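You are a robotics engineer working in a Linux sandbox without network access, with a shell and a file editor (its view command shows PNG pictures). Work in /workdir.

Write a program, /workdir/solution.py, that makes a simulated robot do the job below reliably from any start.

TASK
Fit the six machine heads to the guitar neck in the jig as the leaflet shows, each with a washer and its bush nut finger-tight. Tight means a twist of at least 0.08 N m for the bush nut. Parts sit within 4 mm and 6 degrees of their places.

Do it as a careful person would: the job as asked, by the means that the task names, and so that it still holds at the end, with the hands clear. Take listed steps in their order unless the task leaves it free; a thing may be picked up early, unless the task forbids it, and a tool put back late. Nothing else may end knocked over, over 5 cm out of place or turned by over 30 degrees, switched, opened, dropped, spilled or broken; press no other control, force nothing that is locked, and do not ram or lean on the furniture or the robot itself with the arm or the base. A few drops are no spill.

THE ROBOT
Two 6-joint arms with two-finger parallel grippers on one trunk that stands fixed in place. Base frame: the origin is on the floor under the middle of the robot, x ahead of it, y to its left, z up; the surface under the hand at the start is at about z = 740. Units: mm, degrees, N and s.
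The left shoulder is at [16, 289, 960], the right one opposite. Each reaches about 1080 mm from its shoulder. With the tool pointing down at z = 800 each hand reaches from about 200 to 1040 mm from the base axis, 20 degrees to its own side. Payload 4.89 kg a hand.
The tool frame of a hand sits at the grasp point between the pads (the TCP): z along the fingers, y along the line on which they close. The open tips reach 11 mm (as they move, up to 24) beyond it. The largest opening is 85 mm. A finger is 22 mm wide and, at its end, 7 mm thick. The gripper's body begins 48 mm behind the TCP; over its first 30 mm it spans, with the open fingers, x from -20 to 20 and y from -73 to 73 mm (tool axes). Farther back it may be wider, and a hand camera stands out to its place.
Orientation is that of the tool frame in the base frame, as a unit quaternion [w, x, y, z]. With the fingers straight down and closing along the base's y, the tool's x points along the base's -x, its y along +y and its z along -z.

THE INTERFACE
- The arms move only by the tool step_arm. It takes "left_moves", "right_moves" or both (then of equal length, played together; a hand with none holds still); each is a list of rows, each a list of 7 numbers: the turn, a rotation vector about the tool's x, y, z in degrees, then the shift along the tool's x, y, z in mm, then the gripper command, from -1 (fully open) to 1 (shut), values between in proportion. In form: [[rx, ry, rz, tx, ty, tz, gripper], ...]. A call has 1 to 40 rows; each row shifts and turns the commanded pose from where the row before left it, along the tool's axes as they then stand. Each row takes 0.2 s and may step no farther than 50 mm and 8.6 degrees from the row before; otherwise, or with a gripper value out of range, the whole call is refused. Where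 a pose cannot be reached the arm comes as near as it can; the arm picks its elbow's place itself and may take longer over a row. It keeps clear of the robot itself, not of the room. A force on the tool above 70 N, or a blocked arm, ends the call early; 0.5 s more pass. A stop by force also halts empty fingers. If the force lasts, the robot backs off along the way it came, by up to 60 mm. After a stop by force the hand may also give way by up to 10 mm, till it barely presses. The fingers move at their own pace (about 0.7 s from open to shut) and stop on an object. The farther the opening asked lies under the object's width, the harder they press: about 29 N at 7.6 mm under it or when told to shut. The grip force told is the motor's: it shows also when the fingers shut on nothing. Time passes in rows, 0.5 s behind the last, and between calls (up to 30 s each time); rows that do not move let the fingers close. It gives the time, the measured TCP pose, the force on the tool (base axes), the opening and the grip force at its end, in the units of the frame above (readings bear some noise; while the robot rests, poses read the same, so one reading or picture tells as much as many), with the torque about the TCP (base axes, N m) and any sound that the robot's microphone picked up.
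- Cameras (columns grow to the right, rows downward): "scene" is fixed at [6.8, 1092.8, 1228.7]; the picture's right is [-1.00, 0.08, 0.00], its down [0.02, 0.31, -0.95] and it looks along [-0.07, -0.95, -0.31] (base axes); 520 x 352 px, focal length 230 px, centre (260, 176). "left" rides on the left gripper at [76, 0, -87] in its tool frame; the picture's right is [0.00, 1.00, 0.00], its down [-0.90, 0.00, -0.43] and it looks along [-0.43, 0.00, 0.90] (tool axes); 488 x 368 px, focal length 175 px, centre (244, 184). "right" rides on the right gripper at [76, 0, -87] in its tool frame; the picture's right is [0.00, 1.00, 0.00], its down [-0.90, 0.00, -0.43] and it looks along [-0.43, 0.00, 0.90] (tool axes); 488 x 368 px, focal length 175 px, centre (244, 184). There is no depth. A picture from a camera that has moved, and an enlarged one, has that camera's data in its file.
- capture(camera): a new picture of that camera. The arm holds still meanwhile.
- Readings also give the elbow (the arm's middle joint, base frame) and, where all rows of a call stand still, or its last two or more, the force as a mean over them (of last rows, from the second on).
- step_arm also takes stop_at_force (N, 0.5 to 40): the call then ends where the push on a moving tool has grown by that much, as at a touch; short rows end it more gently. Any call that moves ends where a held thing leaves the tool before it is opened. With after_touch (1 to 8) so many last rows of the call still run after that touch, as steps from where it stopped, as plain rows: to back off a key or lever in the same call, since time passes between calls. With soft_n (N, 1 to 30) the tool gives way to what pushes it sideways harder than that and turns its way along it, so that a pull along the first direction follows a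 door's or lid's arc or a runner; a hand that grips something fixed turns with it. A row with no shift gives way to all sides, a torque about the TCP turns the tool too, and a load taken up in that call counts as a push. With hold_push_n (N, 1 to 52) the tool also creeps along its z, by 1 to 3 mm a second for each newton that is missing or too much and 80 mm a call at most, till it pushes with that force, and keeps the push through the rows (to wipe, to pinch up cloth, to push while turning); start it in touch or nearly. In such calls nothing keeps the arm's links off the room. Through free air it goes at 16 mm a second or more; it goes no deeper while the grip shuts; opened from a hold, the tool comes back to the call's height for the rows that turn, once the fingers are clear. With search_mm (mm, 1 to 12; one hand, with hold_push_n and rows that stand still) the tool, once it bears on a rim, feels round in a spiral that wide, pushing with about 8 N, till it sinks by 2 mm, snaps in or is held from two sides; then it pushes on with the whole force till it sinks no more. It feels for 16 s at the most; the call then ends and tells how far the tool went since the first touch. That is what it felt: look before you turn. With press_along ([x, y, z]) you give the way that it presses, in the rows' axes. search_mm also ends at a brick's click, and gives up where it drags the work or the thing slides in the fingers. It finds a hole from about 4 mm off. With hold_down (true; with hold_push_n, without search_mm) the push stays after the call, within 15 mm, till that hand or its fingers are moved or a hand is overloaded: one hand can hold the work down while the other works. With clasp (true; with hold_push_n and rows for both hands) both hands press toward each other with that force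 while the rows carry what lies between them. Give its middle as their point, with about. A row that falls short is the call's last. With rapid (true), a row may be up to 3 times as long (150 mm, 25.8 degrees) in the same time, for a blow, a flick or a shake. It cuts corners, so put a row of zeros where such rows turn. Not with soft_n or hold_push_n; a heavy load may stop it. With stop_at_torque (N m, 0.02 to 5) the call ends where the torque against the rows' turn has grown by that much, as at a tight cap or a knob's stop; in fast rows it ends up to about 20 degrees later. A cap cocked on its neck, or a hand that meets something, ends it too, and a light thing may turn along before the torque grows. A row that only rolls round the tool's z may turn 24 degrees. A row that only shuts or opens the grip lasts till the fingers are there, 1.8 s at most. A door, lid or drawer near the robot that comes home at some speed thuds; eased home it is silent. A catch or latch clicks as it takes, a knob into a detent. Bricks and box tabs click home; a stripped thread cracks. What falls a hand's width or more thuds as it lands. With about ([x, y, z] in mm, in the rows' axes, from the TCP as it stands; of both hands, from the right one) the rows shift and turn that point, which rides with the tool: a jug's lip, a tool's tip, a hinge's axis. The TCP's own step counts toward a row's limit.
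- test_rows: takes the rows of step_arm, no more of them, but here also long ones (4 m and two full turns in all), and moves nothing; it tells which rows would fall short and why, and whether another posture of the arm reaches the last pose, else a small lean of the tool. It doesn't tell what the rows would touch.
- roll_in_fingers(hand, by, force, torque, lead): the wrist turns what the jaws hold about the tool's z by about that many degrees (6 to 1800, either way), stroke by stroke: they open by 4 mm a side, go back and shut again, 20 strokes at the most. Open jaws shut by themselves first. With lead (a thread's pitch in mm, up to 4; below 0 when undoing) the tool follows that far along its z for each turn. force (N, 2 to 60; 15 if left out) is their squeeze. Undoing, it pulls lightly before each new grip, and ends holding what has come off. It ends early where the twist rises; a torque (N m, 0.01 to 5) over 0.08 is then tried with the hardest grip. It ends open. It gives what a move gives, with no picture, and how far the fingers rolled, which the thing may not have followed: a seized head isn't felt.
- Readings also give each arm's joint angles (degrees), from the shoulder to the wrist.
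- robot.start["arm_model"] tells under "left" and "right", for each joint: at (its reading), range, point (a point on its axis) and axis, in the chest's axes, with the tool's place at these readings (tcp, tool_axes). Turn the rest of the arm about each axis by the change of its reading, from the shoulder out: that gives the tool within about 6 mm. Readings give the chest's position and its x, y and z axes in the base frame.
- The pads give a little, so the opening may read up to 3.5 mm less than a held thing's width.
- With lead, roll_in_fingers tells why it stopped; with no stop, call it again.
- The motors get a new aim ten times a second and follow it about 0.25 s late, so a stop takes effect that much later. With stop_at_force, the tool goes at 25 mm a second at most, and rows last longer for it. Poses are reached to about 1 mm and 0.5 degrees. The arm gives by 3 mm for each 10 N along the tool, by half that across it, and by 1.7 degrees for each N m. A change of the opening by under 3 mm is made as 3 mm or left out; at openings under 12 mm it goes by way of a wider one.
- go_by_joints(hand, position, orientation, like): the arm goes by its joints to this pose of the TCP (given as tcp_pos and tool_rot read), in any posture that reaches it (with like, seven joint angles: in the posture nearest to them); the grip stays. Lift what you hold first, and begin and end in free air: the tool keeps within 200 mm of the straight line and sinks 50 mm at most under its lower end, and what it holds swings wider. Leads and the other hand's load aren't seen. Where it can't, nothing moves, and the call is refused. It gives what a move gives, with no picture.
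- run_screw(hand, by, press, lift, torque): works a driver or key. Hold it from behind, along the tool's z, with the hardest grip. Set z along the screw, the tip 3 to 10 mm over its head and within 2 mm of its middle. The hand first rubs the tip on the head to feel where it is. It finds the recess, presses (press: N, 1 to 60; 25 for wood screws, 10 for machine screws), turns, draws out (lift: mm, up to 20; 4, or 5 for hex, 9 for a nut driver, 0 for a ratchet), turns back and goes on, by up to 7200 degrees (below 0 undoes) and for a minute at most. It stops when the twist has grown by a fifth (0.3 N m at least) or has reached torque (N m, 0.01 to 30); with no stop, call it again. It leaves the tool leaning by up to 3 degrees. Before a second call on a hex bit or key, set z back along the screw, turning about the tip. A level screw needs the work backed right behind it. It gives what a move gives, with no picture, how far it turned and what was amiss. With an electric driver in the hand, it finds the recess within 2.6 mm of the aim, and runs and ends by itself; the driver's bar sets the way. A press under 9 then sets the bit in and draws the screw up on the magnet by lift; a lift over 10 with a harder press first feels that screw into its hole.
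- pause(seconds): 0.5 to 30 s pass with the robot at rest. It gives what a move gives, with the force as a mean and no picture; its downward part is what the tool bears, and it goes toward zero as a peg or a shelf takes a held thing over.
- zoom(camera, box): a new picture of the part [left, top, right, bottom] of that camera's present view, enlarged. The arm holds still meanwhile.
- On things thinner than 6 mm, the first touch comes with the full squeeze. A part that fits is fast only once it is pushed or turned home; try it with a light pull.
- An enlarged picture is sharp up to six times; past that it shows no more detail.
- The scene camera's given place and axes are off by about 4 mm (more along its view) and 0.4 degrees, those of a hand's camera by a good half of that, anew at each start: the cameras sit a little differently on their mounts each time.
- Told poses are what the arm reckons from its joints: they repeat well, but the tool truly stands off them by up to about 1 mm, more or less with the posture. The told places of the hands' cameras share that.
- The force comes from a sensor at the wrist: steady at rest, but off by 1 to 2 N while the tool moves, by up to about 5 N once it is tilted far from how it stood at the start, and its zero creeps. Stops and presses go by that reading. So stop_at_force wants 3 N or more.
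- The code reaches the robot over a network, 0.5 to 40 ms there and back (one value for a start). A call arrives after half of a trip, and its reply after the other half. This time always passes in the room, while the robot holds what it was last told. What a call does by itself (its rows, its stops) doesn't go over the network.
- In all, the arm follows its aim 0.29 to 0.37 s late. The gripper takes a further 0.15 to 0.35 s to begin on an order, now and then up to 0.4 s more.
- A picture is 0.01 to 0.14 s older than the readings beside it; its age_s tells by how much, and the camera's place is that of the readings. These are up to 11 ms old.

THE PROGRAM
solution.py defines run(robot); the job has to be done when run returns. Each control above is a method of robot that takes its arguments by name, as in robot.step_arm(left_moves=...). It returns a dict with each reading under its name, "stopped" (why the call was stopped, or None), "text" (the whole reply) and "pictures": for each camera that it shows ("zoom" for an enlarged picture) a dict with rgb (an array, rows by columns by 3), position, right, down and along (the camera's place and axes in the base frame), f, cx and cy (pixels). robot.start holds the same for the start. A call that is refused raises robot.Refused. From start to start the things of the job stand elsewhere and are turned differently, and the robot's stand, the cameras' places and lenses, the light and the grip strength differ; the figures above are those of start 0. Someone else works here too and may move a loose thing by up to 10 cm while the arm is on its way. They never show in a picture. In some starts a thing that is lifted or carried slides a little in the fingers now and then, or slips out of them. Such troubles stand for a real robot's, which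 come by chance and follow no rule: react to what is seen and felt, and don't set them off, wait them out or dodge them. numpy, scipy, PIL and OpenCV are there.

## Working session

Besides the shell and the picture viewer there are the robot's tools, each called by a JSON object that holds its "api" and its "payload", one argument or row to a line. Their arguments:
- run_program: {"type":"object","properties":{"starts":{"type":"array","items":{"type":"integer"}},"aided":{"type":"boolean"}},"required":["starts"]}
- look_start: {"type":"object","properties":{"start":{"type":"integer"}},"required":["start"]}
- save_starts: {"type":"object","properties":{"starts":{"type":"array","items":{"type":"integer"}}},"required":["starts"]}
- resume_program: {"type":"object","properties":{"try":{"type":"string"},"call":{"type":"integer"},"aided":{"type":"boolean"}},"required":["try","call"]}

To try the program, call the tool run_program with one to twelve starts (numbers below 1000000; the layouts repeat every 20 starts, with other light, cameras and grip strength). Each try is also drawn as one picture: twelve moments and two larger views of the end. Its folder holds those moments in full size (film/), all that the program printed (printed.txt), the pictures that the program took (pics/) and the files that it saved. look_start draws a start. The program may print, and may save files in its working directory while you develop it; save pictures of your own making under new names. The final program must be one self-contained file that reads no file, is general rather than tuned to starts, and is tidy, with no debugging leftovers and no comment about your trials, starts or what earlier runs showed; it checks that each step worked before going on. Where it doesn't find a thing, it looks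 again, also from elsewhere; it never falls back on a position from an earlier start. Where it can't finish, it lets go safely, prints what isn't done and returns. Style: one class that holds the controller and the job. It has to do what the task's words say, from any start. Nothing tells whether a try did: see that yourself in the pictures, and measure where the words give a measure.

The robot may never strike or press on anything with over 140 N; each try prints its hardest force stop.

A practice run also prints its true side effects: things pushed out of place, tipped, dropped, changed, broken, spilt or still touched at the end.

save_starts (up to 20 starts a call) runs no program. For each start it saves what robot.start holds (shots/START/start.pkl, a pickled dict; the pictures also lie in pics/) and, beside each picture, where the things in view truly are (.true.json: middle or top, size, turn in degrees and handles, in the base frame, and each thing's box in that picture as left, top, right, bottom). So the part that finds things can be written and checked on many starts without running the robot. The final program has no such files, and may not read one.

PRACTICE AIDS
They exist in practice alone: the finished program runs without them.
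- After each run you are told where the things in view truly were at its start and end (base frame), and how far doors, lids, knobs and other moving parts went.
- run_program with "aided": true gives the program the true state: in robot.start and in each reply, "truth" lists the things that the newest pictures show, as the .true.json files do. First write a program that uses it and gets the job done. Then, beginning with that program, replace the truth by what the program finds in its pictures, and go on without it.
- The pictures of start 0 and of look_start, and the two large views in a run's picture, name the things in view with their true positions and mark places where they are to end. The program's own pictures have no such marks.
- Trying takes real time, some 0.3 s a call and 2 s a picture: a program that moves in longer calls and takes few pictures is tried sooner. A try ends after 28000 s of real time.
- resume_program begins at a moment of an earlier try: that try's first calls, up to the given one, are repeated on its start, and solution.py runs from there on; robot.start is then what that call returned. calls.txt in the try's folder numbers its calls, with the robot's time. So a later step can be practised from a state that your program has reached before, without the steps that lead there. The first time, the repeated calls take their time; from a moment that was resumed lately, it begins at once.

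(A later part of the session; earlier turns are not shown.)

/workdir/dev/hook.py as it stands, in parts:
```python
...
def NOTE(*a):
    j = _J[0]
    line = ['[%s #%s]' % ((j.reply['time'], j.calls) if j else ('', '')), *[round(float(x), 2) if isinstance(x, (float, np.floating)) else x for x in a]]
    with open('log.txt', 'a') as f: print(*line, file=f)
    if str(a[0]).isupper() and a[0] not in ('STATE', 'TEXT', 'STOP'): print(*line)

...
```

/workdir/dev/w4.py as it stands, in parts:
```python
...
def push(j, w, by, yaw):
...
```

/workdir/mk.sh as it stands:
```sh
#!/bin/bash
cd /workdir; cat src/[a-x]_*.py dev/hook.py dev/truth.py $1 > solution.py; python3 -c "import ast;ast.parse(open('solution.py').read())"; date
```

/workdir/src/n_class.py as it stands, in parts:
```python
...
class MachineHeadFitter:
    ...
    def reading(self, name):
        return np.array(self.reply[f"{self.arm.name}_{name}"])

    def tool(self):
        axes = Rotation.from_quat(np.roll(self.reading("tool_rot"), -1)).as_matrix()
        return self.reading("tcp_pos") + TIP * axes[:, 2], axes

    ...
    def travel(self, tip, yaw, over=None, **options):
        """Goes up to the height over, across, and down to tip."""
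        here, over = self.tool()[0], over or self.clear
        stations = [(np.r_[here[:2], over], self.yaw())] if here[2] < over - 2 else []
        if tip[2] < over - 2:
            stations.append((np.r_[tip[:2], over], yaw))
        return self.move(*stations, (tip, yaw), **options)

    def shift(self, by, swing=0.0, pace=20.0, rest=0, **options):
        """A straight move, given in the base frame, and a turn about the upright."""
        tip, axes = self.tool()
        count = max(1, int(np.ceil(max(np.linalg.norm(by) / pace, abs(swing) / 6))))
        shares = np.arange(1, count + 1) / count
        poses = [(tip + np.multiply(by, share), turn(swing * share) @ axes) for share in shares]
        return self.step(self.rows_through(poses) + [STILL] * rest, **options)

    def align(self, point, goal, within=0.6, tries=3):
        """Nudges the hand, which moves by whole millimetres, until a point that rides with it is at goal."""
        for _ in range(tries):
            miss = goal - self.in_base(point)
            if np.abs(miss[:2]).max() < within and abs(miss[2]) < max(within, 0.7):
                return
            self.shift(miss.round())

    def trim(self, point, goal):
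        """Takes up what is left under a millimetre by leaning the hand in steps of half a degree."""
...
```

```bash
cd /workdir && sed -n 1,360p src/n_class.py
```

```text
class Mishap(Exception):
    """A step went wrong, but it may be tried again."""


class MachineHeadFitter:
    """One hand works at a time, whichever reaches better, while the other waits to its side."""

    def __init__(self, robot):
        self.robot = robot
        self.reply = robot.start
        self.left, self.right = (
            SimpleNamespace(name=name, side=side, axis=np.array([60.0, 420.0 * side]), opening=OPENING,
                            f=robot.start["pictures"][name]["f"],
                            size=np.array(robot.start["pictures"][name]["rgb"].shape[1::-1], float),
                            mount=np.zeros(6), balance=np.ones(3), jig=None)
            for name, side in (("left", 1), ("right", -1)))
        self.arm = self.right
        self.loose_heads = []

    # Moving. Places are those of the fingertips; yaw 0 has the camera on the robot's side.

    def reading(self, name):
        return np.array(self.reply[f"{self.arm.name}_{name}"])

    def tool(self):
        axes = Rotation.from_quat(np.roll(self.reading("tool_rot"), -1)).as_matrix()
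        return self.reading("tcp_pos") + TIP * axes[:, 2], axes

    def yaw(self):
        axes = self.tool()[1]
        return float(np.degrees(np.arctan2(-axes[0, 1], axes[1, 1])))

    def in_hand(self, point):
        tip, axes = self.tool()
        return axes.T @ (point[:3] - tip)

    def in_base(self, point):
        tip, axes = self.tool()
        return tip + axes @ point

    @staticmethod
    def distance(arm, point):
        return np.linalg.norm(point[:2] - arm.axis)

    def heading(self, tip):
        """The yaw at which the wrist is in the middle of its range."""
        x, y = tip[:2] - self.arm.axis
        return np.degrees(np.arctan2(y, x) + self.arm.side * np.arcsin(min(1.0, 127 / np.hypot(x, y))))

    def step(self, rows, **options):
        """Plays rows of [turn, shift] with the present opening. False if a stop that was asked for ended them."""
        grip = 1 - 2 * self.arm.opening / OPENING
        for i in range(0, len(rows), 40):
            moves = [[*map(float, row), grip] for row in rows[i:i + 40]]
            self.reply = self.robot.step_arm(**{self.arm.name + "_moves": moves}, **options)
            stopped = self.reply["stopped"]
            if stopped and (not options or "left the tool" in stopped):
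                raise Mishap(stopped)
            if stopped:
                return False
        return True

    def rows_through(self, poses):
        """Rows that pass through poses (tip, axes). The robot rounds each to 0.1, so the rest is carried on."""
        tip, axes = self.tool()
        tcp, rows = tip - TIP * axes[:, 2], []
        for next_tip, next_axes in poses:
            row = np.r_[Rotation.from_matrix(axes.T @ next_axes).as_rotvec(degrees=True),
                        axes.T @ (next_tip - TIP * next_axes[:, 2] - tcp)].round(1)
            tcp, axes = tcp + axes @ row[3:], axes @ Rotation.from_rotvec(row[:3], degrees=True).as_matrix()
            rows.append(row)
        return rows

    def move(self, *stations, pace=40.0, rest=2, **options):
        """Goes through stations (tip, yaw) with the fingers straight down."""
        tip = self.tool()[0]
        yaw = self.heading(tip) + wrap(self.yaw() - self.heading(tip))
        poses = []
        for goal, goal_yaw in stations:
            goal = np.asarray(goal, float)
            goal_yaw = self.heading(goal) + wrap(goal_yaw - self.heading(goal))
            count = int(np.ceil(max(np.linalg.norm(goal - tip) / pace, abs(goal_yaw - yaw) / (pace / 5), 1e-3)))
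            shares = (np.r_[np.arange(count) + 0.5, count] / count) if count > 1 else [1.0]
            poses += [(tip + share * (goal - tip), turn(yaw + share * (goal_yaw - yaw)) @ DOWN) for share in shares]
            tip, yaw = goal, goal_yaw
        return self.step(self.rows_through(poses) + [STILL] * rest, **options)

    def travel(self, tip, yaw, over=None, **options):
        """Goes up to the height over, across, and down to tip."""
        here, over = self.tool()[0], over or self.clear
        stations = [(np.r_[here[:2], over], self.yaw())] if here[2] < over - 2 else []
        if tip[2] < over - 2:
            stations.append((np.r_[tip[:2], over], yaw))
        return self.move(*stations, (tip, yaw), **options)

    def shift(self, by, swing=0.0, pace=20.0, rest=0, **options):
        """A straight move, given in the base frame, and a turn about the upright."""
        tip, axes = self.tool()
        count = max(1, int(np.ceil(max(np.linalg.norm(by) / pace, abs(swing) / 6))))
        shares = np.arange(1, count + 1) / count
        poses = [(tip + np.multiply(by, share), turn(swing * share) @ axes) for share in shares]
        return self.step(self.rows_through(poses) + [STILL] * rest, **options)

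    def align(self, point, goal, within=0.6, tries=3):
        """Nudges the hand, which moves by whole millimetres, until a point that rides with it is at goal."""
        for _ in range(tries):
            miss = goal - self.in_base(point)
            if np.abs(miss[:2]).max() < within and abs(miss[2]) < max(within, 0.7):
                return
            self.shift(miss.round())

    def trim(self, point, goal):
        """Takes up what is left under a millimetre by leaning the hand in steps of half a degree."""
        for _ in range(2):
            miss = self.in_hand(goal) - point
            lean = np.clip(np.round(2 * np.degrees([-miss[1], miss[0]]) / (TIP + point[2])) / 2, -2, 2)
            if np.abs(miss[:2]).max() < 0.2:
                return
            self.step([[*lean, 0, 0, 0, 0]])

    def press(self, depth, force, pace=1.5):
        """Goes down until the push has grown by force. True if it did so within depth."""
        return not self.shift([0, 0, -depth], pace=pace, stop_at_force=force)

    def grip(self, opening):
        self.arm.opening = opening
        self.step([STILL])
        return self.reading("gripper_width")

    def let_go(self):
        """Sets down whatever the hand holds, opens it a little and lifts it clear."""
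        try:
            if self.reading("gripper_force") > 5 and self.reading("gripper_width") > 0.6:
                self.press(max(1.0, self.tool()[0][2] - BENCH), 4, pace=3)
        except Mishap:
            pass
        self.grip(min(OPENING, self.reading("gripper_width") + 12))
        self.shift([0, 0, max(0.0, BENCH + 85 - self.tool()[0][2])])

    def attempt(self, action, *arguments):
        """The action's result, or None, with the hand empty and clear, after a mishap."""
        try:
            return action(*arguments)
        except Mishap as mishap:
            NOTE("MISHAP", action.__name__, mishap, self.tool()[0] - self.jig[:3], self.reading("gripper_width"))
            self.look()
            self.let_go()
            return None

    def park(self):
        self.travel(np.array([430.0, 520.0 * self.arm.side, 990.0]), 0, BENCH + 120, rest=0)

    def use(self, arm):
        if arm is not self.arm:
            self.park()
            self.arm = arm

    # Seeing.

    def view_of(self, picture):
        u, _, vt = np.linalg.svd(np.column_stack([picture[name] for name in ("right", "down", "along")]))
        axes = u @ vt
        view = SimpleNamespace(rgb=(picture["rgb"] * self.arm.balance).astype(np.float32), f=picture["f"],
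                               centre=np.array([picture["cx"], picture["cy"]]) - 0.5, told_axes=axes,
                               told_place=self.reading("tcp_pos") + axes @ CAMERA_AXES.T @ CAMERA_PLACE)
        return remounted(view, self.arm.mount)

    def look(self, point=None, span=None):
        """A picture from the hand's camera, enlarged to about span mm round point if that is given."""
        arm = self.arm
        if point is None:
            return self.view_of(self.robot.capture(camera=arm.name)["pictures"][arm.name])
        q = (self.in_hand(point) + [0, 0, TIP] - CAMERA_PLACE) @ CAMERA_AXES - arm.mount[:3]
        half = arm.size / 2 * np.clip(span * arm.f / q[2] / arm.size[0], 1 / 6, 1)
        middle = np.clip(arm.f * q[:2] / q[2] + arm.size / 2, half, arm.size - half)
        box = [int(round(a)) for a in (*(middle - half), *(middle + half))]
        return self.view_of(self.robot.zoom(camera=arm.name, box=box)["pictures"]["zoom"])

    def hover(self, point, height, yaw, ahead):
        """Brings the camera over point, or so far behind it, with the fingertips at height."""
        tip = np.r_[point[:2], height] + turn(yaw) @ [CAMERA_PLACE[0] - ahead, 0, 0]
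        limit = REACH - max(0.0, height - 850) / 4
        tip[:2] = self.arm.axis + (tip[:2] - self.arm.axis) * min(1.0, limit / self.distance(self.arm, tip))
        self.travel(tip, yaw, rest=3)

    def look_down(self, point, height, span, yaw=0.0, ahead=0.0):
        self.hover(point, height, yaw, ahead)
        return self.look(point, span)

    # Step 1 of the leaflet: the jig. Each hand finds it in its own reckoning.

    @property
    def jig(self):
        return self.arm.jig

    @property
    def bench(self):
        return self.jig[2] - JIG_HEIGHT

    @property
    def clear(self):
        """A height at which empty fingertips pass over everything in the work area."""
        return self.jig[2] + 52

    def find_jig(self):
        """Finds the nests from high up and takes the bench's grey as the camera's neutral."""
        for spot in ((640, 40), (560, 200), (620, -200)):
            self.move(((*spot, 1010), 0))
            view = self.look()
            blue, cells = plan(view, blueness(view.rgb), (spot[0] - 20, spot[1], BENCH + JIG_HEIGHT), (220, 350), 2.0)
            score, jig = best_matches(blue, cells, nests_pattern, (65, 80), range(-20, 21, 5))[0]
            NOTE("jig", score, jig)
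            if score > 0.48:
                bench = plan(view, view.rgb, placed(jig, (-115, -250, -JIG_HEIGHT)), (45, 200), 3.0)[0]
                grey = np.nanmedian(bench.reshape(-1, 3), axis=0)
                self.arm.balance = grey.mean() / grey
                self.arm.jig = fit(view, blueness(view.rgb), NESTS, jig, (4, 3, 2), FLAT)[0]
                return
        raise RuntimeError("the jig was not found")

    def trace_nests(self, view):
        blue = blueness(cv2.GaussianBlur(view.rgb, (0, 0), 0.6))
        flat, cells = plan(view, blue, self.jig[:3] + [0, 0, 2], (75, 90), 1.0)
        guess = best_matches(flat, cells, nests_pattern, (60, 75), [self.jig[3]])[0][1]
        pose, met = fit(view, blue, NESTS, guess, (4, 4, 3, 2, 1), (0, 0, 0, 0, 3, 3))
        return trace(view, blue, NESTS, pose, 0.8), met

    def calibrate(self):
        """Feels the jig's height, then gets the camera's mount and the jig's pose from several sides."""
        heading = self.heading(self.jig)
        self.arm.opening = 14.0
        self.travel(placed(self.jig, (0, -130, 10)), heading - 90 * self.arm.side)
        if not self.press(20, 4):
            raise RuntimeError("the jig's top was not felt")
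        self.jig[2] = self.tool()[0][2]
        self.arm.opening = OPENING
        shots = []
        for swing, ahead, aside, height in ((-90, 40, 35, 52), (-90, 10, -45, 62), (0, 30, 0, 52),
                                            (90, 40, -45, 52), (90, 10, 35, 62)):
            yaw = heading + swing * self.arm.side
            spot = self.jig[:3] + turn(heading) @ [aside, 0, 0]
            self.hover(spot, self.jig[2] + height, yaw, ahead)
            view = self.look(self.jig, 185)
            edges, met = self.trace_nests(view)
            if met > 0.6:
                shots.append((view, edges))
        if len(shots) < 4:
            raise RuntimeError("the nests were not seen well enough")

        def residual(x):
            return np.concatenate([gaps(remounted(view, x[:6]), edges, x[6:]) for view, edges in shots])

        x = solve(residual, np.r_[np.zeros(6), self.jig], [0.2] * 3 + [3] * 3 + list(FLAT), (30, 10, 3, 1, 0.5, 0.4))
        NOTE("mount", x, np.median(np.abs(residual(x))))
        if np.median(np.abs(residual(x))) > 0.4:
            raise RuntimeError("the views of the nests disagree")
        self.arm.mount, self.arm.jig = x[:6], x[6:]

    def set_up(self):
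        for arm in (self.left, self.right):
            self.use(arm)
            self.find_jig()
            self.calibrate()

    # Step 2: the machine heads.

    def nest(self, index):
        """A head's pose in its nest: the key points outward."""
        return np.r_[placed(self.jig, GRID[index]), self.jig[3] + (180 if GRID[index, 0] > 0 else 0), 0, 0]

    def survey_heads(self, wanted):
        """Looks along the bench until so many loose heads are seen."""
        self.use(self.right)
        self.arm.opening = OPENING
        for x, y in ((-130, -260), (-130, -520), (-90, 120), (40, -260)):
            spot = placed(self.jig, (x, y, -JIG_HEIGHT))
            view = self.look_down(spot, spot[2] + 150, 520)
            for head in heads_in(view, spot, (190, 270), 24):
                in_nests = np.all(np.abs(head[:2] - self.jig[:2]) < (45, 65))
                if not in_nests and all(np.linalg.norm(head[:2] - other[:2]) > 20 for other in self.loose_heads):
                    self.loose_heads.append(head)
            if len(self.loose_heads) >= wanted:
                return

    def grasp_twist(self, *poses):
        """The least turn of a head in the hand that keeps the wrist in range at these poses."""
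        return min(range(-45, 46, 3), key=lambda twist: abs(twist) + 100 * sum(
            max(0, abs(wrap(pose[3] - twist - self.heading(pose))) - WRIST) for pose in poses))

    def pick_head(self, head, nest):
        """Takes a head by its post, key toward the camera. Its pose as gripped, or None."""
        self.arm.opening = 24.0
        for _ in range(3):
            yaw = head[3] - self.grasp_twist(head, nest)
            self.travel(head[:3] + [0, 0, HEAD_HEIGHT + 14], yaw)
            view = self.look(placed(head, KEY / 2), 105)
            seen = heads_in(view, placed(head, KEY * [1, 1, 0]), (35, 35), 2)
            if not seen:
                return None
            nearest = min(seen, key=lambda pose: np.linalg.norm(pose[:2] - head[:2]))
            before, head = head, fit_key(view, nearest, (1.0, 0.8), FLAT)[0]
            if np.linalg.norm(head[:2] - before[:2]) < 6 and abs(wrap(head[3] - before[3])) < 10:
                break
        else:
            return None
        above = self.tool()[0][2]
        self.move((np.r_[head[:2], above - 8], yaw), (head[:3] + [0, 0, 18], yaw), pace=12, rest=0)
        self.align(np.zeros(3), head[:3] + [0, 0, 18], within=0.9)
        width = self.grip(0.0)
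        if not 2.0 < width < 7.5:
            self.grip(24.0)
            return None
        tip, axes = self.tool()
        head[:3] -= axes[:, 1] * (axes[:, 1] @ (head[:3] - tip))
        return head

    def seat_head(self, head, nest):
        """Carries the gripped head to its nest and sets it in. True if it then stands there."""
        foot, twist = self.in_hand(head), wrap(head[3] - self.yaw())
        self.travel(nest[:3] + [0, 0, foot[2] + 7], nest[3] - twist, self.jig[2] + HEAD_HEIGHT + 8 + foot[2])
        guess = np.r_[self.in_base(foot), self.yaw() + twist, 0, 0]
        view = self.look(placed(guess, KEY / 2 + [0, 0, 6]), 75)
        head, met = fit_key(view, guess, (3, 1.5, 0.8), FLAT)
        NOTE("in hand", head - guess, met)
        foot = self.in_hand(head) * [1, 0, 1]
        key = placed(head, KEY) - self.in_base(foot)
        twist = wrap(np.degrees(np.arctan2(key[1], key[0]) - np.arctan2(KEY[1], KEY[0])) - self.yaw())
        aim = placed(nest, (-0.4, 0, 4))
        self.move((aim - self.in_base(foot) + self.tool()[0], nest[3] - twist), rest=0)
        self.align(foot, aim)
        self.step([STILL] * 4, hold_push_n=5)
        if self.in_base(foot)[2] > nest[2] + 0.7:
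            self.step([[0, 0, 0, x, y, 0] for x, y in ((1, 0), (0, 1), (0, -1), (0, -1), (0, 1), (-1, 0))], hold_push_n=5)
        self.grip(20.0)
        self.shift([0, 0, self.clear - self.tool()[0][2]], rest=2)
        view = self.look(placed(nest, KEY / 2 + [0, 0, 6]), 90)
        seen, met = fit_key(view, nest, (3, 1.5, 0.8), FLAT)
        top = (post_top(view, nest[:3] + [0, 0, HEAD_HEIGHT], 6)[0] - nest[:3]) @ turn(nest[3])
        foot = (seen[:3] - nest[:3]) @ turn(nest[3])
        NOTE("check", foot, wrap(seen[3] - nest[3]), met, top)
        if met > 0.7 and all(-2.0 < at[0] < 0.8 and abs(at[1]) < 1.1 for at in (top, foot)):
            return True
        if met > 0.7:
            self.loose_heads.insert(0, seen)
        return False

    def fit_heads(self):
        empty = list(range(6))
        for _ in range(16):
            if not empty:
                return
            if not self.loose_heads:
                self.survey_heads(len(empty))
                if not self.loose_heads:
                    break
            far = [i for i in empty if self.distance(self.right, self.nest(i)) > REACH]
            if far or any(self.distance(self.right, head) > REACH for head in self.loose_heads):
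                self.use(self.left)
```

```bash
cd /workdir && sed -n 360,700p src/n_class.py
```

```text
                self.use(self.left)
                self.loose_heads.sort(key=lambda pose: self.distance(self.left, pose))
            else:
                self.use(self.right)
            head = self.loose_heads.pop(0)
            index = min(far or empty, key=lambda i: (np.linalg.norm(self.nest(i)[:2] - head[:2]) > 20,
                                                     abs(wrap(self.nest(i)[3] - head[3]))))
            head = self.attempt(self.pick_head, head, self.nest(index))
            if head is not None and self.attempt(self.seat_head, head, self.nest(index)):
                empty.remove(index)
        if empty:
            raise RuntimeError(f"{len(empty)} machine heads are not in their nests")

    # Step 3: the neck.

    def find_neck(self):
        """The neck's pose from its frets and dots."""
        for x, y in ((130, -250), (60, -120), (130, -380)):
            spot = placed(self.jig, (x, y, 38))
            view = self.look_down(spot, spot[2] + 140, 560, ahead=70)
            flat, cells = plan(view, np.log(view.rgb[..., 1] + 20), spot, (220, 300), 1.5)
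            score, middle = best_matches(flat, cells, fingerboard_pattern, (60, 145), range(-16, 17))[0]
            NOTE("neck", score, middle)
            if score > 0.4:
                neck = np.r_[placed(middle, -BALANCE), middle[3:]]
                return fit_fingerboard(view, neck, (-400, -120), (3, 2, 1.5))[0]
        raise RuntimeError("the neck was not found")

    def see_fingerboard(self, neck):
        """The neck's pose from the stretch round the hand."""
        view = self.look(placed(neck, BALANCE - [0, 45, 0]), 190)
        seen, met = fit_fingerboard(view, neck, (BALANCE[1] - 100, BALANCE[1] + 20), (5, 3, 2, 1, 0.8))
        NOTE("fingerboard", (seen - self.jig).round(1), np.abs(seen - neck).max(), met)
        if met < 0.6:
            raise Mishap("the fingerboard is not where it was expected")
        return seen

    def carried(self, pose, before):
        """Where a part is that has ridden with the hand since the tool stood at before."""
        tip, axes = self.tool()
        swing = axes @ before[1].T
        angles = Rotation.from_matrix(swing @ turn(*pose[3:])).as_euler("ZYX", degrees=True)
        return np.r_[tip + swing @ (pose[:3] - before[0]), angles]

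    def pick_neck(self, neck):
        """Grips the neck at its balance point. Its pose."""
        self.arm.opening = 66.0
        self.travel(placed(neck, BALANCE) + [0, 0, 10], neck[3] + 90, self.clear + 10, rest=3)
        neck = self.see_fingerboard(neck)
        grasp = placed(neck, BALANCE) - [0, 0, 23]
        self.move((grasp + [0, 0, 25], neck[3] + 90), (grasp, neck[3] + 90), pace=12, rest=0)
        self.align(np.zeros(3), grasp)
        if not 42 < self.grip(0.0) < 52:
            raise Mishap("the neck was not gripped")
        return neck

    def steer_neck(self, neck, rise):
        """Holds the neck over its place, rise above it, true to what the hand can do. Its pose."""
        for _ in range(6):
            lean = abs(BALANCE[1] * np.radians(neck[5]))
            miss = placed(self.jig, BALANCE + [0, 0, FACE + rise + lean]) - placed(neck, BALANCE)
            swing = wrap(self.jig[3] - neck[3])
            if np.abs(miss[:2]).max() < 0.65 and abs(miss[2]) < 2 and abs(swing) < 0.27:
                break
            before = self.tool()
            self.shift(miss.round(), round(swing * 2) / 2, pace=15, rest=4)
            neck = self.see_fingerboard(self.carried(neck, before))
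        return neck

    def seat_neck(self, neck):
        """Lifts the neck and lowers it over the posts. True if it then lies in its place."""
        on_posts = np.linalg.norm(neck[:2] - self.jig[:2]) < 3 and neck[2] < self.jig[2] + FACE + 10
        neck = self.pick_neck(neck)
        before = self.tool()
        self.shift([0, 0, 12 if on_posts else 40], pace=6, rest=3)
        neck = self.see_fingerboard(self.carried(neck, before))
        if not on_posts:
            neck = self.steer_neck(neck, 36)
            before = self.tool()
            self.shift([0, 0, -22], pace=3, rest=3)
            neck = self.see_fingerboard(self.carried(neck, before))
        self.steer_neck(neck, 13)
        self.press(24, 9)
        self.grip(66.0)
        self.shift([0, 0, 32], rest=3)
        neck = self.see_fingerboard(np.r_[placed(self.jig, (0, 0, FACE)), self.jig[3:]])
        heel = placed(neck, HEEL) - placed(self.jig, HEEL + [0, 0, FACE])
        return abs(neck[2] - self.jig[2] - FACE - 1) < 2 and abs(heel[2] - 0.5) < 2.5

    def fit_neck(self):
        for _ in range(4):
            neck = self.find_neck()
            ends = (placed(neck, BALANCE), placed(self.jig, BALANCE))
            self.use(min(self.left, self.right, key=lambda arm: max(self.distance(arm, end) for end in ends)))
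            if self.attempt(self.seat_neck, neck):
                return
        raise RuntimeError("the neck is not seated")

    # Step 4: the washers. The left hand reaches all posts and the whole peg board.

    def post(self, index):
        return placed(self.jig, GRID[index] + [0, 0, HEAD_HEIGHT])

    def survey_posts(self):
        view = self.look_down(self.jig[:3] + [0, 0, HEAD_HEIGHT], self.clear + 15, 135)
        found = [post_top(view, self.post(index), 2) for index in range(6)]
        NOTE("posts", [(top - self.post(i))[:2] for i, (top, _) in enumerate(found)], np.array([score for _, score in found]))
        if min(score for _, score in found) < 0.45:
            raise RuntimeError("a post does not stand through its hole")
        return [top for top, _ in found]

    def survey_rings(self, kind):
        for x, y in ((-135, -10), (-120, -150), (-120, 130)):
            spot = placed(self.jig, (x, y, PEG_HEIGHT - JIG_HEIGHT))
            view = self.look_down(spot, spot[2] + 110, 430)
            found = [ring for score, ring in rings_in(view, kind, spot, (110, 230), 12)
                     if score > 0.65 and np.any(np.abs(ring[:2] - self.jig[:2]) > (65, 85))]
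            NOTE("survey", kind.name, len(found))
            if found:
                return sorted(found, key=lambda pose: pose[1])
        raise RuntimeError(f"no loose {kind.name} was found")

    def pick_ring(self, kind, stock):
        """Lifts the next washer or nut off its peg. Where its top is in the hand."""
        if not stock:
            stock += self.survey_rings(kind)
        ring = stock.pop(0)
        self.arm.opening = kind.width + 8
        self.travel(ring + [0, 0, 10], 0)
        view = self.look(ring, 70)
        ring, met = best_place(view, kind.outline, rings_in(view, kind, ring, (22, 22), 1)[0][1], (1, 1, 0), 0.3, kind.yaws)
        if met < 0.75:
            stock.clear()
            raise Mishap(f"the {kind.name} has been moved")
        grasp, yaw = ring[:3] - [0, 0, kind.bite], ring[3]
        if not self.move((grasp + [0, 0, 8], yaw), (grasp, yaw), pace=6, rest=0, stop_at_force=8):
            raise Mishap("the fingers met something")
        self.align(np.zeros(3), grasp)
        width = self.grip(kind.squeeze)
        point = self.in_hand(ring) * [1, 0, 1]
        if abs(width - kind.width) > 1.2:
            raise Mishap(f"the {kind.name} was not gripped")
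        self.shift([0, 0, 12], pace=4)
        return point

    def bring(self, kind, stock, top):
        """Fetches a washer or nut to just above a post's top. Where it then is in the hand."""
        point = self.pick_ring(kind, stock)
        above = top + [0, 0, kind.height + 3]
        self.travel(above + [0, 0, point[2]], 0, self.clear)
        view = self.look(self.in_base(point), 50)
        seen, score = best_place(view, kind.outline, self.in_base(point), (5, 0.5, 0), 0.3, [self.yaw()])
        NOTE("held", self.in_hand(seen) - point, score, self.reading("gripper_width"))
        if abs(self.reading("gripper_width") - kind.width) > 1.2:
            raise Mishap(f"the {kind.name} has slipped")
        if abs(self.in_hand(seen)[0] - point[0]) > 0.7:
            point = self.in_hand(seen) * [1, 0, 1]
        self.align(point, above)
        self.trim(point, above)
        return point

    def inspect(self, index):
        """From straight above: a post's top, and the offset of its washer or None if none lies there."""
        view = self.look_down(self.post(index), self.clear, 50)
        top, top_score = post_top(view, self.post(index), 2)
        level = np.r_[top[:2], self.jig[2] + FACE + WASHER.height]
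        washer, score = best_place(view, circle(7.5), level, (2.4, 2.4, 0), 0.3)
        NOTE("inspect", index, (washer[:3] - level)[:2], score)
        return top, washer[:3] - level if score > 0.6 else None

    def sweep(self, top):
        """With the fingertips round a post and down on the face, brushes its washer to the middle."""
        spot = np.r_[top[:2], self.jig[2] + FACE + 0.7]
        self.align(np.zeros(3), spot, within=0.8)
        self.trim(np.zeros(3), spot)
        self.shift([0, 0, round(self.jig[2] + FACE - 0.5 - self.tool()[0][2])])
        self.grip(13.0)
        self.grip(20.0)

    def centre_washer(self, index, within=0.65):
        """Sweeps a washer until a nut's sleeve will pass through it. The post's top."""
        for _ in range(4):
            top, offset = self.inspect(index)
            if offset is None:
                raise Mishap("no washer lies round the post")
            if np.linalg.norm(offset) < within:
                break
            across = np.degrees(np.arctan2(offset[1], offset[0])) + 90
            self.arm.opening = 20.0
            self.travel(np.r_[top[:2], self.jig[2] + FACE + 1], wrap(across, 180), pace=25, rest=0)
            self.sweep(top)
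            within = max(within, 0.65)
        return top

    def place_washer(self, index, stock, top):
        self.bring(WASHER, stock, top)
        self.shift([0, 0, self.jig[2] + FACE + 0.7 - self.tool()[0][2]], pace=3, stop_at_force=4)
        self.grip(20.0)
        self.sweep(top)
        if self.inspect(index)[1] is None:
            raise Mishap("no washer lies round the post")
        return True

    def fit_washers(self):
        self.use(self.left)
        stock = []
        for index, top in enumerate(self.survey_posts()):
            if not any(self.attempt(self.place_washer, index, stock, top) for _ in range(5)):
                raise RuntimeError(f"{6 - index} washers are not on their posts")

    # Step 5: the bush nuts.

    def place_nut(self, index, stock):
        """Slides a nut down a post and lets it go at the start of the thread."""
        top = self.centre_washer(index)
        point = self.bring(NUT, stock, top)
        self.press(17, 3)
        for _ in range(2):
            if self.in_base(point)[2] > top[2] + 5:
                self.step([STILL], hold_push_n=4, search_mm=2)
                NOTE("searched", self.in_base(point) - top)
        if self.in_base(point)[2] > top[2] + 5:
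            raise Mishap("the nut does not go over its post")
        self.grip(17.0)
        return True

    def see_nut(self, index):
        """From beside a post: the place and yaw of its nut's top face."""
        if np.linalg.norm(self.tool()[0] - self.post(index)) > 15:
            self.arm.opening = 20.0
            self.travel(self.post(index) + [0, 0, 3], 0)
        view = self.look(self.post(index) - [0, 0, 6], 50)
        top = post_top(view, self.post(index), 2)[0]
        nut, met = best_place(view, NUT.outline, top - [0, 0, 5], (0, 0, 4), 0.3, NUT.yaws)
        NOTE("nut", index, nut[2] - self.jig[2], met)
        if met < 0.35:
            raise Mishap("no nut is seen on the post")
        return nut

    def roll(self, angle, opening, **options):
        """Sets the opening, then turns the hand about its own axis; a positive angle screws in."""
        self.arm.opening = opening
        turned = np.linspace(0, angle, int(np.ceil(abs(angle) / 23.5)) + 1).round(1)
        return self.step([STILL] + [[0, 0, part, 0, 0, 0] for part in np.diff(turned)], **options)

    def straddle(self, nut):
        """Puts the open fingers beside a nut's flats, with the wrist wound back. The stroke that this leaves."""
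        spot = np.r_[nut[:2], self.jig[2] + FACE + 2.7]
        heading = self.heading(spot)
        wound = WRIST - (heading + WRIST - nut[3]) % 60
        self.arm.opening = 17.0
        self.move((spot, self.yaw()), pace=15, rest=0)
        self.roll(wrap(self.yaw() - heading) - wound, 17.0)
        self.align(np.zeros(3), spot)
        self.trim(np.zeros(3), spot)
        return (wound + WRIST) // 60 * 60

    def run_down(self, angle, stroke):
        """Spins the nut in by about that angle. False if it stuck before."""
        spot = self.tool()[0]; LOG = []
        while angle > 0:
            self.align(np.zeros(3), spot, within=0.9)
            part = min(stroke, np.ceil(angle / 60) * 60)
            if not self.roll(part, 8.0, stop_at_torque=0.1):
                NOTE("stuck", angle, self.yaw(), self.reading("torque"))
                self.grip(17.0)
                return False
            angle -= part; LOG.append(self.tool()[0][2] - spot[2])
            self.roll(-part if angle > 0 else min(0, stroke - part - 170), 17.0); LOG.append(self.tool()[0][2] - spot[2])
        NOTE("strokes", spot[2] - self.jig[2], np.round(LOG, 1), self.tool()[0] - spot)
        return True

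    def tighten(self):
        """True if the nut took the twist."""
        self.reply = self.robot.roll_in_fingers(hand=self.arm.name, by=720, force=15, torque=TWIST, lead=PITCH)
        self.arm.opening = 18.0
        return "torque asked" in (self.reply["stopped"] or "")

    def screw(self, index):
        """Screws a nut down onto its washer. True once it is there and tight."""
        stuck = tight = swept = False
        for _ in range(8):
            nut = self.see_nut(index)
            rise = nut[2] - self.jig[2] - SEATED
            if tight and rise < 0.8:
                return True
            if (stuck or tight) and rise >= 0.8:
                self.straddle(nut)
                self.roll(120, 17.0)
                self.roll(-120, 0.0)
                self.grip(17.0)
            if (stuck or tight) and rise >= 0.8 or rise > THREAD + 0.3 and not swept:
                self.centre_washer(index, within=0.0)
                stuck, tight, swept = False, False, True
                continue
            stroke = self.straddle(nut)
            stuck = not self.run_down(rise / PITCH * 360 - 150, stroke)
            tight = not stuck and self.tighten()
        return False

    def fit_nuts(self):
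        stock = []
        for index in range(6):
            if not any(self.attempt(self.place_nut, index, stock) for _ in range(5)):
                raise RuntimeError(f"{6 - index} bush nuts are not on their posts")
            if not any(self.attempt(self.screw, index) for _ in range(3)):
                raise RuntimeError("a bush nut does not screw home")

    def work(self):
        steps = [("finding the jig", self.set_up), ("the machine heads", self.fit_heads), ("the neck", self.fit_neck),
                 ("the washers", self.fit_washers), ("the bush nuts", self.fit_nuts)]
        try:
            while steps:
                steps[0][1]()
                self.save(steps[0][1].__name__)
                steps.pop(0)
            print("All six machine heads are fitted and their bush nuts are tight.")
        except (RuntimeError, Mishap, self.robot.Refused) as trouble:
            print(f"Stopped: {trouble}. Not done: {', '.join(name for name, _ in steps)}.")
            self.let_go()
        self.park()
```

```bash
cd /workdir && cat dev/hook.py dev/truth.py dev/full.py dev/wlib.py dev/w4.py dev/off.py dev/sheet.py; ls runs
```

```text
import pickle, time, sys
np.set_printoptions(precision=2, suppress=True, linewidth=200)
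_J = [None]
def NOTE(*a):
    j = _J[0]
    line = ['[%s #%s]' % ((j.reply['time'], j.calls) if j else ('', '')), *[round(float(x), 2) if isinstance(x, (float, np.floating)) else x for x in a]]
    with open('log.txt', 'a') as f: print(*line, file=f)
    if str(a[0]).isupper() and a[0] not in ('STATE', 'TEXT', 'STOP'): print(*line)

class Spy:
    def __init__(s, r, job): s._r = r; s._j = job
    def __getattr__(s, n):
        a = getattr(s._r, n)
        if n in ('start', 'Refused'): return a
        def f(**k):
            out = a(**k); s._j.calls += 1
            if out.get('stopped') and 'as much as was asked' not in out['stopped']: NOTE('STOP', n, out['stopped'])
            extra = [l for l in out['text'].split('\n') if not l.startswith(('time', 'left_', 'right_', 'chest', 'right joints', 'left joints', 'stopped'))]
            if extra and n not in ('zoom', 'capture'): NOTE('TEXT', n, ' | '.join(extra))
            return out
        return f

class Dev(MachineHeadFitter):
    def __init__(s, robot, state=None):
        s.calls = 0
        if 'right' not in robot.start.get('pictures', {}) or 'left' not in robot.start['pictures']:
            robot.start['pictures'] = {h: dict(f=175.1, rgb=np.zeros((368, 488, 3))) for h in ('left', 'right')}
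        super().__init__(Spy(robot, s)); _J[0] = s
        if state: s.__dict__.update(pickle.load(open(state, 'rb')))
    def view_of(s, picture):
        v = super().view_of(picture)
        who = sys._getframe(2).f_code.co_name
        if who == 'look_down': who = sys._getframe(3).f_code.co_name
        d = dict(vars(v)); d['rgb'] = cv2.imencode('.png', picture['rgb'])[1]; d['balance'] = s.arm.balance; d['tool'] = s.tool(); d['jig'] = s.jig
        pickle.dump(d, open('v%03d_%s.pkl' % (s.calls, who), 'wb'))
        return v
    def save(s, name):
        s.step([STILL])
        NOTE('STATE', name)
        pickle.dump({k: v for k, v in s.__dict__.items() if k not in ('robot', 'reply')}, open('state_%s.pkl' % name, 'wb'))

def TRUTH(j, at, tag=''):
    out = j.robot.capture(camera=j.arm.name)
    t = out.get('truth') or []
    if isinstance(t, dict): t = t.get('things', [])
    for x in t:
        c = np.array(x.get('centre', x.get('middle', [0, 0, 0])), float)
        if np.linalg.norm(c[:2] - at[:2]) < 17 and 'neck' not in x['name']:
            NOTE('   TRUTH', tag, x['name'], c - j.jig[:3], x.get('yaw'), x.get('size'))
def run(robot):
    Dev(robot).work()
def truth_of(j, name, near=None):
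    out = j.robot.capture(camera=j.arm.name)
    t = out.get('truth') or []
    if isinstance(t, dict): t = t.get('things', [])
    c = [np.array(x.get('centre', x.get('middle')), float) for x in t if name in x['name']]
    if near is not None: return min(c, key=lambda p: np.linalg.norm(p[:2] - near[:2])) if c else np.full(3, np.nan)
    return c

def goto(j, tip, axes, pace=20, rest=1, **o):
    t, a = j.tool()
    rv = Rotation.from_matrix(axes @ a.T).as_rotvec()
    n = int(np.ceil(max(np.linalg.norm(tip - t) / pace, np.degrees(np.linalg.norm(rv)) / 6, 1e-3)))
    return j.step(j.rows_through([(t + (tip - t) * i / n, Rotation.from_rotvec(rv * i / n).as_matrix() @ a) for i in range(1, n + 1)]) + [STILL] * rest, **o)

def see_flat(j, guess, reach=5):
    j.arm.opening = 24.0
    goto(j, np.r_[guess[:2], guess[2] + 14], DOWN)
    view = j.look(guess, 60)
    pose, met = best_place(view, WASHER.outline, guess, (reach, reach, 0), 0.4)
    return pose[:3], met

def lay_washer(j):
    j.arm = j.left
    j.find_jig(); j.calibrate()
    point = j.pick_ring(WASHER, [])
    spot = placed(j.jig, (-130, 190, -12))
    j.travel(spot + [0, 0, 6], 0)
    j.press(8, 3)
    j.grip(24.0); j.shift([0, 0, 10])
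    return spot + [0, 0, 1.2]

def safe(f, *a, **k):
    try: return f(*a, **k)
    except Mishap as m: NOTE('OOPS', str(m)[:70])
def truth_of(j, name, near=None):
    out = j.robot.capture(camera=j.arm.name)
    t = out.get('truth') or []
    if isinstance(t, dict): t = t.get('things', [])
    c = [np.array(x.get('centre', x.get('middle')), float) for x in t if name in x['name']]
    if near is not None: return min(c, key=lambda p: np.linalg.norm(p[:2] - near[:2])) if c else np.full(3, np.nan)
    return c

def goto(j, tip, axes, pace=20, rest=1, **o):
    t, a = j.tool()
    rv = Rotation.from_matrix(axes @ a.T).as_rotvec()
    n = int(np.ceil(max(np.linalg.norm(tip - t) / pace, np.degrees(np.linalg.norm(rv)) / 6, 1e-3)))
    return j.step(j.rows_through([(t + (tip - t) * i / n, Rotation.from_rotvec(rv * i / n).as_matrix() @ a) for i in range(1, n + 1)]) + [STILL] * rest, **o)

def see_flat(j, guess, reach=5):
    j.arm.opening = 24.0
    goto(j, np.r_[guess[:2], guess[2] + 14], DOWN)
    view = j.look(guess, 60)
    pose, met = best_place(view, WASHER.outline, guess, (reach, reach, 0), 0.4)
    return pose[:3], met

def lay_washer(j):
    j.arm = j.left
    j.find_jig(); j.calibrate()
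    point = j.pick_ring(WASHER, [])
    spot = placed(j.jig, (-130, 190, -12))
    j.travel(spot + [0, 0, 6], 0)
    j.press(8, 3)
    j.grip(24.0); j.shift([0, 0, 10])
    return spot + [0, 0, 1.2]

def safe(f, *a, **k):
    try: return f(*a, **k)
    except Mishap as m: NOTE('OOPS', str(m)[:70])

LINE = np.array([[0.0, y, -1, 0, 0, 0] for y in np.r_[-18:-8:0.5, 9:19:0.5]])

def see_over(j, w, edge):
    """w: washer guess (top), edge: pose on the edge line, +x inward."""
    view = j.look_down(w, w[2] + 25, 85, yaw=edge[3], ahead=-4)
    pose, met = best_place(view, WASHER.outline, w, (8, 8, 0), 0.4)
    w = pose[:3]
    foot = placed(edge, [0, ((w - edge[:3]) @ turn(edge[3]))[1], 0])
    e, emet = best_place(view, LINE, foot, (3, 0, 0), 0.3, edge[3] + np.arange(-3, 3.1, 0.5))
    if emet < 0.6: e = np.r_[foot, edge[3:]]
    return w, e, ((w - e[:3]) @ turn(e[3]))[0], met, emet

def push(j, w, by, yaw):
    j.arm.opening = 0.0
    u = by / np.linalg.norm(by)
    at = w - u * (18.3 + 2) - [0, 0, 0.8]
    j.travel(at + [0, 0, 2], yaw, over=w[2] + 16, rest=1, pace=30)
    j.align(np.zeros(3), at, within=0.55)
    j.shift([0, 0, round(at[2] - j.tool()[0][2])], rest=1)
    t0, f0 = j.tool()[0], j.reading('ft_force')
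    goal = at + by + 2 * u
    j.shift((goal - j.tool()[0]) * [1, 1, 0] - u * 0.5, pace=4, rest=2)
    j.trim(np.zeros(3), goal)
    NOTE('PUSH', by, j.tool()[0] - goal, 'z', t0[2] - w[2] + 1.2, j.tool()[0][2] - w[2] + 1.2, f0, j.reading('ft_force'))
    j.shift(-2 * u + [0, 0, 3], pace=4)

def run(robot):
    j = Dev(robot); j.arm = j.left
    j.find_jig(); j.calibrate()
    stock = j.survey_rings(WASHER)
    a, b = stock[2].copy(), stock[3].copy()
    yaw = np.degrees(np.arctan2(*(stock[-1] - stock[0])[[1, 0]])) - 90
    j.pick_ring(WASHER, [stock[2]])
    top = j.bench + 8
    mid = (a + b) / 2
    w = np.r_[(mid + turn(yaw) @ [16, 0, 0])[:2], top + 1.2]
    j.travel(w + [0, 0, 3], yaw, over=top + 22)
    j.press(8, 3); NOTE('BOARD', j.tool()[0][2] - j.bench)
    j.grip(22.0); j.shift([0, 0, 14])
    edge = np.r_[(mid + turn(yaw) @ [-13, 0, 0])[:2], top, yaw, 0, 0]
    for want in (4, 3, 2, 1.2):
        for _ in range(4):
            w, edge, c, met, emet = see_over(j, w, edge)
            NOTE('SEE', c, met, emet, w - j.jig[:3], edge[3])
            if met < 0.6: return
            if c - want < 0.55: break
            by = turn(edge[3]) @ [want - c, 0, 0]
            push(j, w, by, edge[3]); w = w + by
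        else: return
        j.arm.opening = 20.0
        spot = np.r_[(w + turn(edge[3]) @ [-c - 11.2, 0, 0])[:2], top - 3.5]
        j.travel(spot + turn(edge[3]) @ [-2, 0, 0], edge[3], over=top + 16, pace=15, stop_at_force=6)
        j.align(np.zeros(3), spot); j.trim(np.zeros(3), spot)
        off = j.in_hand(w)
        safe(j.grip, 12.2)
        wd, gf = j.reading('gripper_width'), j.reading('gripper_force')
        j.look(w, 50)
        safe(j.shift, [0, 0, 8], pace=3, rest=1)
        NOTE('PINCH', c, off, wd, gf, 'up', j.reading('gripper_width'), j.reading('gripper_force'), truth_of(j, 'washer', w) - w)
        j.look(w + [0, 0, 8], 50)
        if j.reading('gripper_force') > 3:
            j.shift(turn(edge[3]) @ [6, 0, 0]); safe(j.press, 10, 3); w = w + turn(edge[3]) @ [6, 0, 0]
        safe(j.grip, 20.0); j.shift([0, 0, 10])
import sys,pickle,json,glob,os
sys.path.insert(0,'/workdir/tmp')
from mont import mont
for _f in sorted(glob.glob('/workdir/src/[a-m]_*.py')): exec(open(_f).read())
np.set_printoptions(precision=3,suppress=True,linewidth=200)
def mkview(p,tcp=None,mount=np.zeros(6),gain=1):
    U,_,Vt=np.linalg.svd(np.column_stack([p['right'],p['down'],p['along']])); A=U@Vt
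    place=np.array(p['position'],float) if tcp is None else np.array(tcp)+A@CAMERA_AXES.T@CAMERA_PLACE
    return remounted(SimpleNamespace(rgb=(p['rgb']*gain).astype(np.float32),f=p['f'],centre=np.array([p['cx'],p['cy']])-0.5,told_place=place,told_axes=A),mount)
def loadv(f,mount=np.zeros(6)):
    p,t=pickle.load(open(f,'rb')); return mkview(p,t[0],mount)
def draw(view,outline,pose,s=1,im=None,col=(0,0,255)):
    if im is None: im=cv2.resize(np.clip(view.rgb[...,::-1],0,255).astype(np.uint8),None,fx=s,fy=s,interpolation=cv2.INTER_CUBIC)
    eye=(view.place-pose[:3])@turn(*pose[3:]); facing=((eye[:2]-outline[:,:2])*outline[:,2:4]).sum(1)>0
    P=np.column_stack([outline[:,:2],np.where(facing,outline[:,4],outline[:,5])])
    for u in project(view,placed(pose,P)): cv2.circle(im,tuple(int(a) for a in ((u+.5)*s)),1 if s>1 else 0,col,-1)
    return im
def NOTE(*a): pass
def lv(f):
    d=pickle.load(open(f,'rb')); d['rgb']=(cv2.imdecode(d['rgb'],-1)*d['balance']).astype(np.float32); return SimpleNamespace(**d)
def u8(v,name=''):
    im=np.ascontiguousarray(np.clip(v.rgb[...,::-1],0,255).astype(np.uint8)); cv2.putText(im,name,(4,14),0,0.5,(0,255,255),1); return im
exec(open('/workdir/dev/off.py').read())
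out,cols,sc=sys.argv[1],int(sys.argv[2]),float(sys.argv[3])
ims=[]
for f in sys.argv[4:]:
    v=lv(f); v.rgb=cv2.resize(v.rgb,None,fx=sc,fy=sc,interpolation=cv2.INTER_AREA); ims.append(u8(v,f.split('/')[-2][:3]+' '+os.path.basename(f)[:-4]))
cv2.imwrite(out,mont(ims,cols))
002_start0
003_start0
004_start0
005_start0
006_start0
007_start0
007_start9
008_start0
008_start9
009_start0
010_start0
011_start0
011_start3
011_start9
012_start0
012_start15
013_start0
014_start0
015_start0
016_start0
017_start0
018_start0
019_start0
020_start1
020_start2
020_start4
020_start5
020_start6
020_start7
021_start10
021_start11
021_start12
021_start13
021_start14
021_start8
022_start0
023_start0
024_start0
025_start0
026_start0
027_start0
028_start0
```

```bash
cd /workdir && cat dev/w3.py; cat runs/028_start0/log.txt | tail -20; grep -h -B3 -A2 "left the tool" runs/02[01]_*/log.txt | cut -c1-220 | head -80
```

```text
def truth_of(j, name, near=None):
    out = j.robot.capture(camera=j.arm.name)
    t = out.get('truth') or []
    if isinstance(t, dict): t = t.get('things', [])
    c = [np.array(x.get('centre', x.get('middle')), float) for x in t if name in x['name']]
    if near is not None: return min(c, key=lambda p: np.linalg.norm(p[:2] - near[:2])) if c else np.full(3, np.nan)
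    return c

def goto(j, tip, axes, pace=20, rest=1, **o):
    t, a = j.tool()
    rv = Rotation.from_matrix(axes @ a.T).as_rotvec()
    n = int(np.ceil(max(np.linalg.norm(tip - t) / pace, np.degrees(np.linalg.norm(rv)) / 6, 1e-3)))
    return j.step(j.rows_through([(t + (tip - t) * i / n, Rotation.from_rotvec(rv * i / n).as_matrix() @ a) for i in range(1, n + 1)]) + [STILL] * rest, **o)

def see_flat(j, guess, reach=5):
    j.arm.opening = 24.0
    goto(j, np.r_[guess[:2], guess[2] + 14], DOWN)
    view = j.look(guess, 60)
    pose, met = best_place(view, WASHER.outline, guess, (reach, reach, 0), 0.4)
    return pose[:3], met

def lay_washer(j):
    j.arm = j.left
    j.find_jig(); j.calibrate()
    point = j.pick_ring(WASHER, [])
    spot = placed(j.jig, (-130, 190, -12))
    j.travel(spot + [0, 0, 6], 0)
    j.press(8, 3)
    j.grip(24.0); j.shift([0, 0, 10])
    return spot + [0, 0, 1.2]

def run(robot):
    j = Dev(robot)
    w = lay_washer(j)
    for tilt, along, force, opening in ((45, 1, 3, 13), (45, 0, 3, 13), (60, 2, 3, 13), (60, 1, 3, 13), (70, 2.5, 3, 13), (70, 3.5, 3, 13), (75, 4, 3, 13)):
        w, met = see_flat(j, w, 8)
        if met < 0.6:
            t = truth_of(j, 'washer', w); NOTE('LOST', met, t); w, met = see_flat(j, np.r_[t[:2], w[2]])
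        j.arm.opening = 20.0
        axes = turn(0, tilt) @ DOWN
        low = np.array([-11.0, 0, 0]) if tilt else np.array([-along, 0, 0])
        back = np.array([along if tilt else 0, 0, 0])
        spot = np.r_[w[:2], j.bench + 1] - back
        goto(j, spot + [0, 0, 12] - axes @ low, axes)
        goto(j, spot - axes @ low, axes, pace=6)
        j.align(low, spot, within=0.55)
        f0 = j.reading('ft_force')[2]
        j.step([STILL] * 5, hold_push_n=force, press_along=list(j.tool()[1].T @ [0, 0, -1]))
        p1, f1 = j.in_base(low) - np.r_[w[:2], j.bench], j.reading('ft_force')[2] - f0
        j.arm.opening = opening; safe(j.step, [STILL] * 4)
        z2, f2, wd, gf = j.in_base(low)[2] - j.bench, j.reading('ft_force')[2] - f0, j.reading('gripper_width'), j.reading('gripper_force')
        j.look(w, 50)
        try: j.shift([0, 0, 8 + 0.3 * force], pace=3, rest=1)
        except Mishap as m: NOTE('LEFT', m)
        NOTE('TRY', tilt, along, force, met, 'down', p1, f1, 'shut', z2, f2, wd, gf, 'up', j.reading('gripper_width'), j.reading('gripper_force'), truth_of(j, 'washer', w) - w)
        safe(j.press, 20, 3)
        safe(j.grip, 24.0); j.shift([0, 0, 14])

def safe(f, *a, **k):
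    try: return f(*a, **k)
    except Mishap as m: NOTE('OOPS', str(m)[:70])
[2.0 #2] jig 0.75 [546.  56. 752.   0.   0.   0.]
[24.4 #14] mount [  1.4   -1.85   6.14  -0.09  -0.11   0.16 547.09  56.86 752.2    0.04   0.    -0.  ] 0.07
[27.8 #16] survey washer 6
[38.1 #23] BOARD 7.7
[43.2 #27] SEE 29.0 0.99 0.05 [-138.99  -32.1    -2.8 ] 0.0
[51.0 #33] PUSH [-25.   0.   0.] [-0.07  0.24  0.82] z 0.8 1.22 [-0.2  0.6  0.1] [0.6 0.1 0.4]
[54.5 #36] SEE 7.67 0.1 0.95 [-161.29  -24.2    -2.8 ] 0.0
[250.1 #148] inspect 0 [0.75 0.15] 0.98
[260.7 #155] held [-0.83 -0.22 -0.  ] 0.6 14.7
[272.4 #166] inspect 1 [-0.52  0.15] 0.97
[281.0 #173] STOP step_arm stopped in row 3 (left hand): the held thing left the tool; the commanded pose is now the measured one
[282.1 #173] MISHAP place_washer stopped in row 3 (left hand): the held thing left the tool; the commanded pose is now the measured one [-112.53  -39.29   51.2 ] 11.7
[293.1 #183] held [ 0.3 -0.  -0. ] 0.75 14.7
[305.2 #194] inspect 2 [-0.22  0.23] 0.97
--
[122.3 #70] check [-0.69 -0.3   0.  ] -0.31 1.0 [ 0.1 -0.3 38. ]
[135.1 #77] in hand [ 0.1   0.31  0.   -0.76 -0.    0.  ] 1.0
[143.2 #85] check [-0.34  0.14  0.  ] -0.12 1.0 [ 0.35  0.2  38.  ]
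[154.8 #90] STOP step_arm stopped in row 5 (right hand): the held thing left the tool; the commanded pose is now the measured one
[156.4 #90] MISHAP seat_head stopped in row 5 (right hand): the held thing left the tool; the commanded pose is now the measured one [-178.91 -308.1    63.5 ] 0.0
[172.7 #99] in hand [ 0.33  0.25  0.   -0.75 -0.    0.  ] 0.98
[178.4 #104] check [-0.4  -0.31  0.  ] 0.07 1.0 [ 0.35 -0.25 38.  ]
--
[262.3 #160] inspect 1 [0.22 0.  ] 0.97
[272.3 #167] held [-0.67 -0.07  0.  ] 0.64 14.8
[283.6 #177] inspect 2 [0.08 0.07] 0.97
[291.5 #183] STOP step_arm stopped in row 8 (left hand): the held thing left the tool; the commanded pose is now the measured one
[293.4 #183] MISHAP place_washer stopped in row 8 (left hand): the held thing left the tool; the commanded pose is now the measured one [-26.24  42.75  38.4 ] 11.5
[304.4 #193] held [-0.67  0.08 -0.  ] 0.72 14.8
[315.7 #203] inspect 3 [ 0.38 -0.67] 0.98
--
[132.8 #74] check [-0.69 -0.28 -0.  ] -0.16 1.0 [ 0.1 -0.2 38. ]
[156.0 #82] in hand [ 0.37  0.27  0.   -0.84 -0.    0.  ] 1.0
[161.5 #87] check [-0.61 -0.15  0.  ] -0.44 1.0 [ 0.15 -0.1  38.  ]
[169.1 #92] STOP step_arm stopped in row 7 (right hand): the held thing left the tool; the commanded pose is now the measured one
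[171.0 #92] MISHAP seat_head stopped in row 7 (right hand): the held thing left the tool; the commanded pose is now the measured one [ -94.95 -377.38   63.7 ] 0.0
[195.4 #102] in hand [ 0.02  0.13  0.   -0.01 -0.    0.  ] 1.0
[200.7 #107] check [-0.66 -0.33  0.  ] -0.43 1.0 [ 0.05 -0.2  38.  ]
--
[621.5 #344] inspect 2 [-0.08 -0.6 ] 0.97
[634.8 #354] held [-0.23  0.22 -0.  ] 0.88 10.8
[639.4 #357] nut 2 34.8 0.81
[705.9 #382] STOP step_arm stopped in row 4 (left hand): the held thing left the tool; the commanded pose is now the measured one
[708.6 #382] MISHAP screw stopped in row 4 (left hand): the held thing left the tool; the commanded pose is now the measured one [ 25.75 -42.46  30.82] 8.8
[714.1 #387] nut 2 30.53 0.64
[718.3 #390] strokes 27.9 [] [0. 0. 0.]
```

View /workdir/start0/pics/000_left.png

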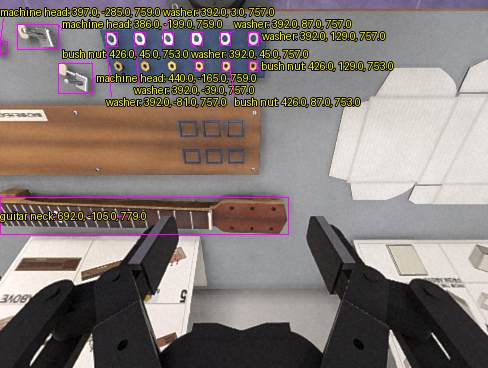

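```bash
cd /workdir && python3 - <<'EOF'
s=open('dev/w4.py').read()
i=s.index('def push'); k=s.index('def run')
s=s[:i]+'''def push(j, w, by, yaw):
    j.arm.opening = 0.0
    u = by / np.linalg.norm(by)
    at = w - u * (18.3 + 2) - [0, 0, 1.0]
    j.travel(at + [0, 0, 2], yaw, over=w[2] + 16, rest=1, pace=30)
    j.align(np.zeros(3), at, within=0.55)
    goal = at + by + 2 * u
    zs = []
    for i in range(12):
        miss = goal - j.tool()[0]
        zs.append(j.tool()[0][2] - w[2] + 1.2)
        if abs(miss[2]) > 0.52:
            j.shift([0, 0, round(miss[2])], rest=1); continue
        d = miss @ u - 0.5
        if d < 0.3: break
        j.shift(miss * [1, 1, 0] * min(d, 8) / (d + 0.5), pace=4, rest=1)
    j.trim(np.zeros(3), goal)
    NOTE('PUSH', by, j.tool()[0] - goal, 'z', np.array(zs), j.reading('ft_force'))
    j.shift(-2 * u + [0, 0, 3], pace=4)

'''+s[k:]
open('dev/w4.py','w').write(s)
EOF
./mk.sh dev/w4.py
```

```text
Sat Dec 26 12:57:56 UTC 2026
```

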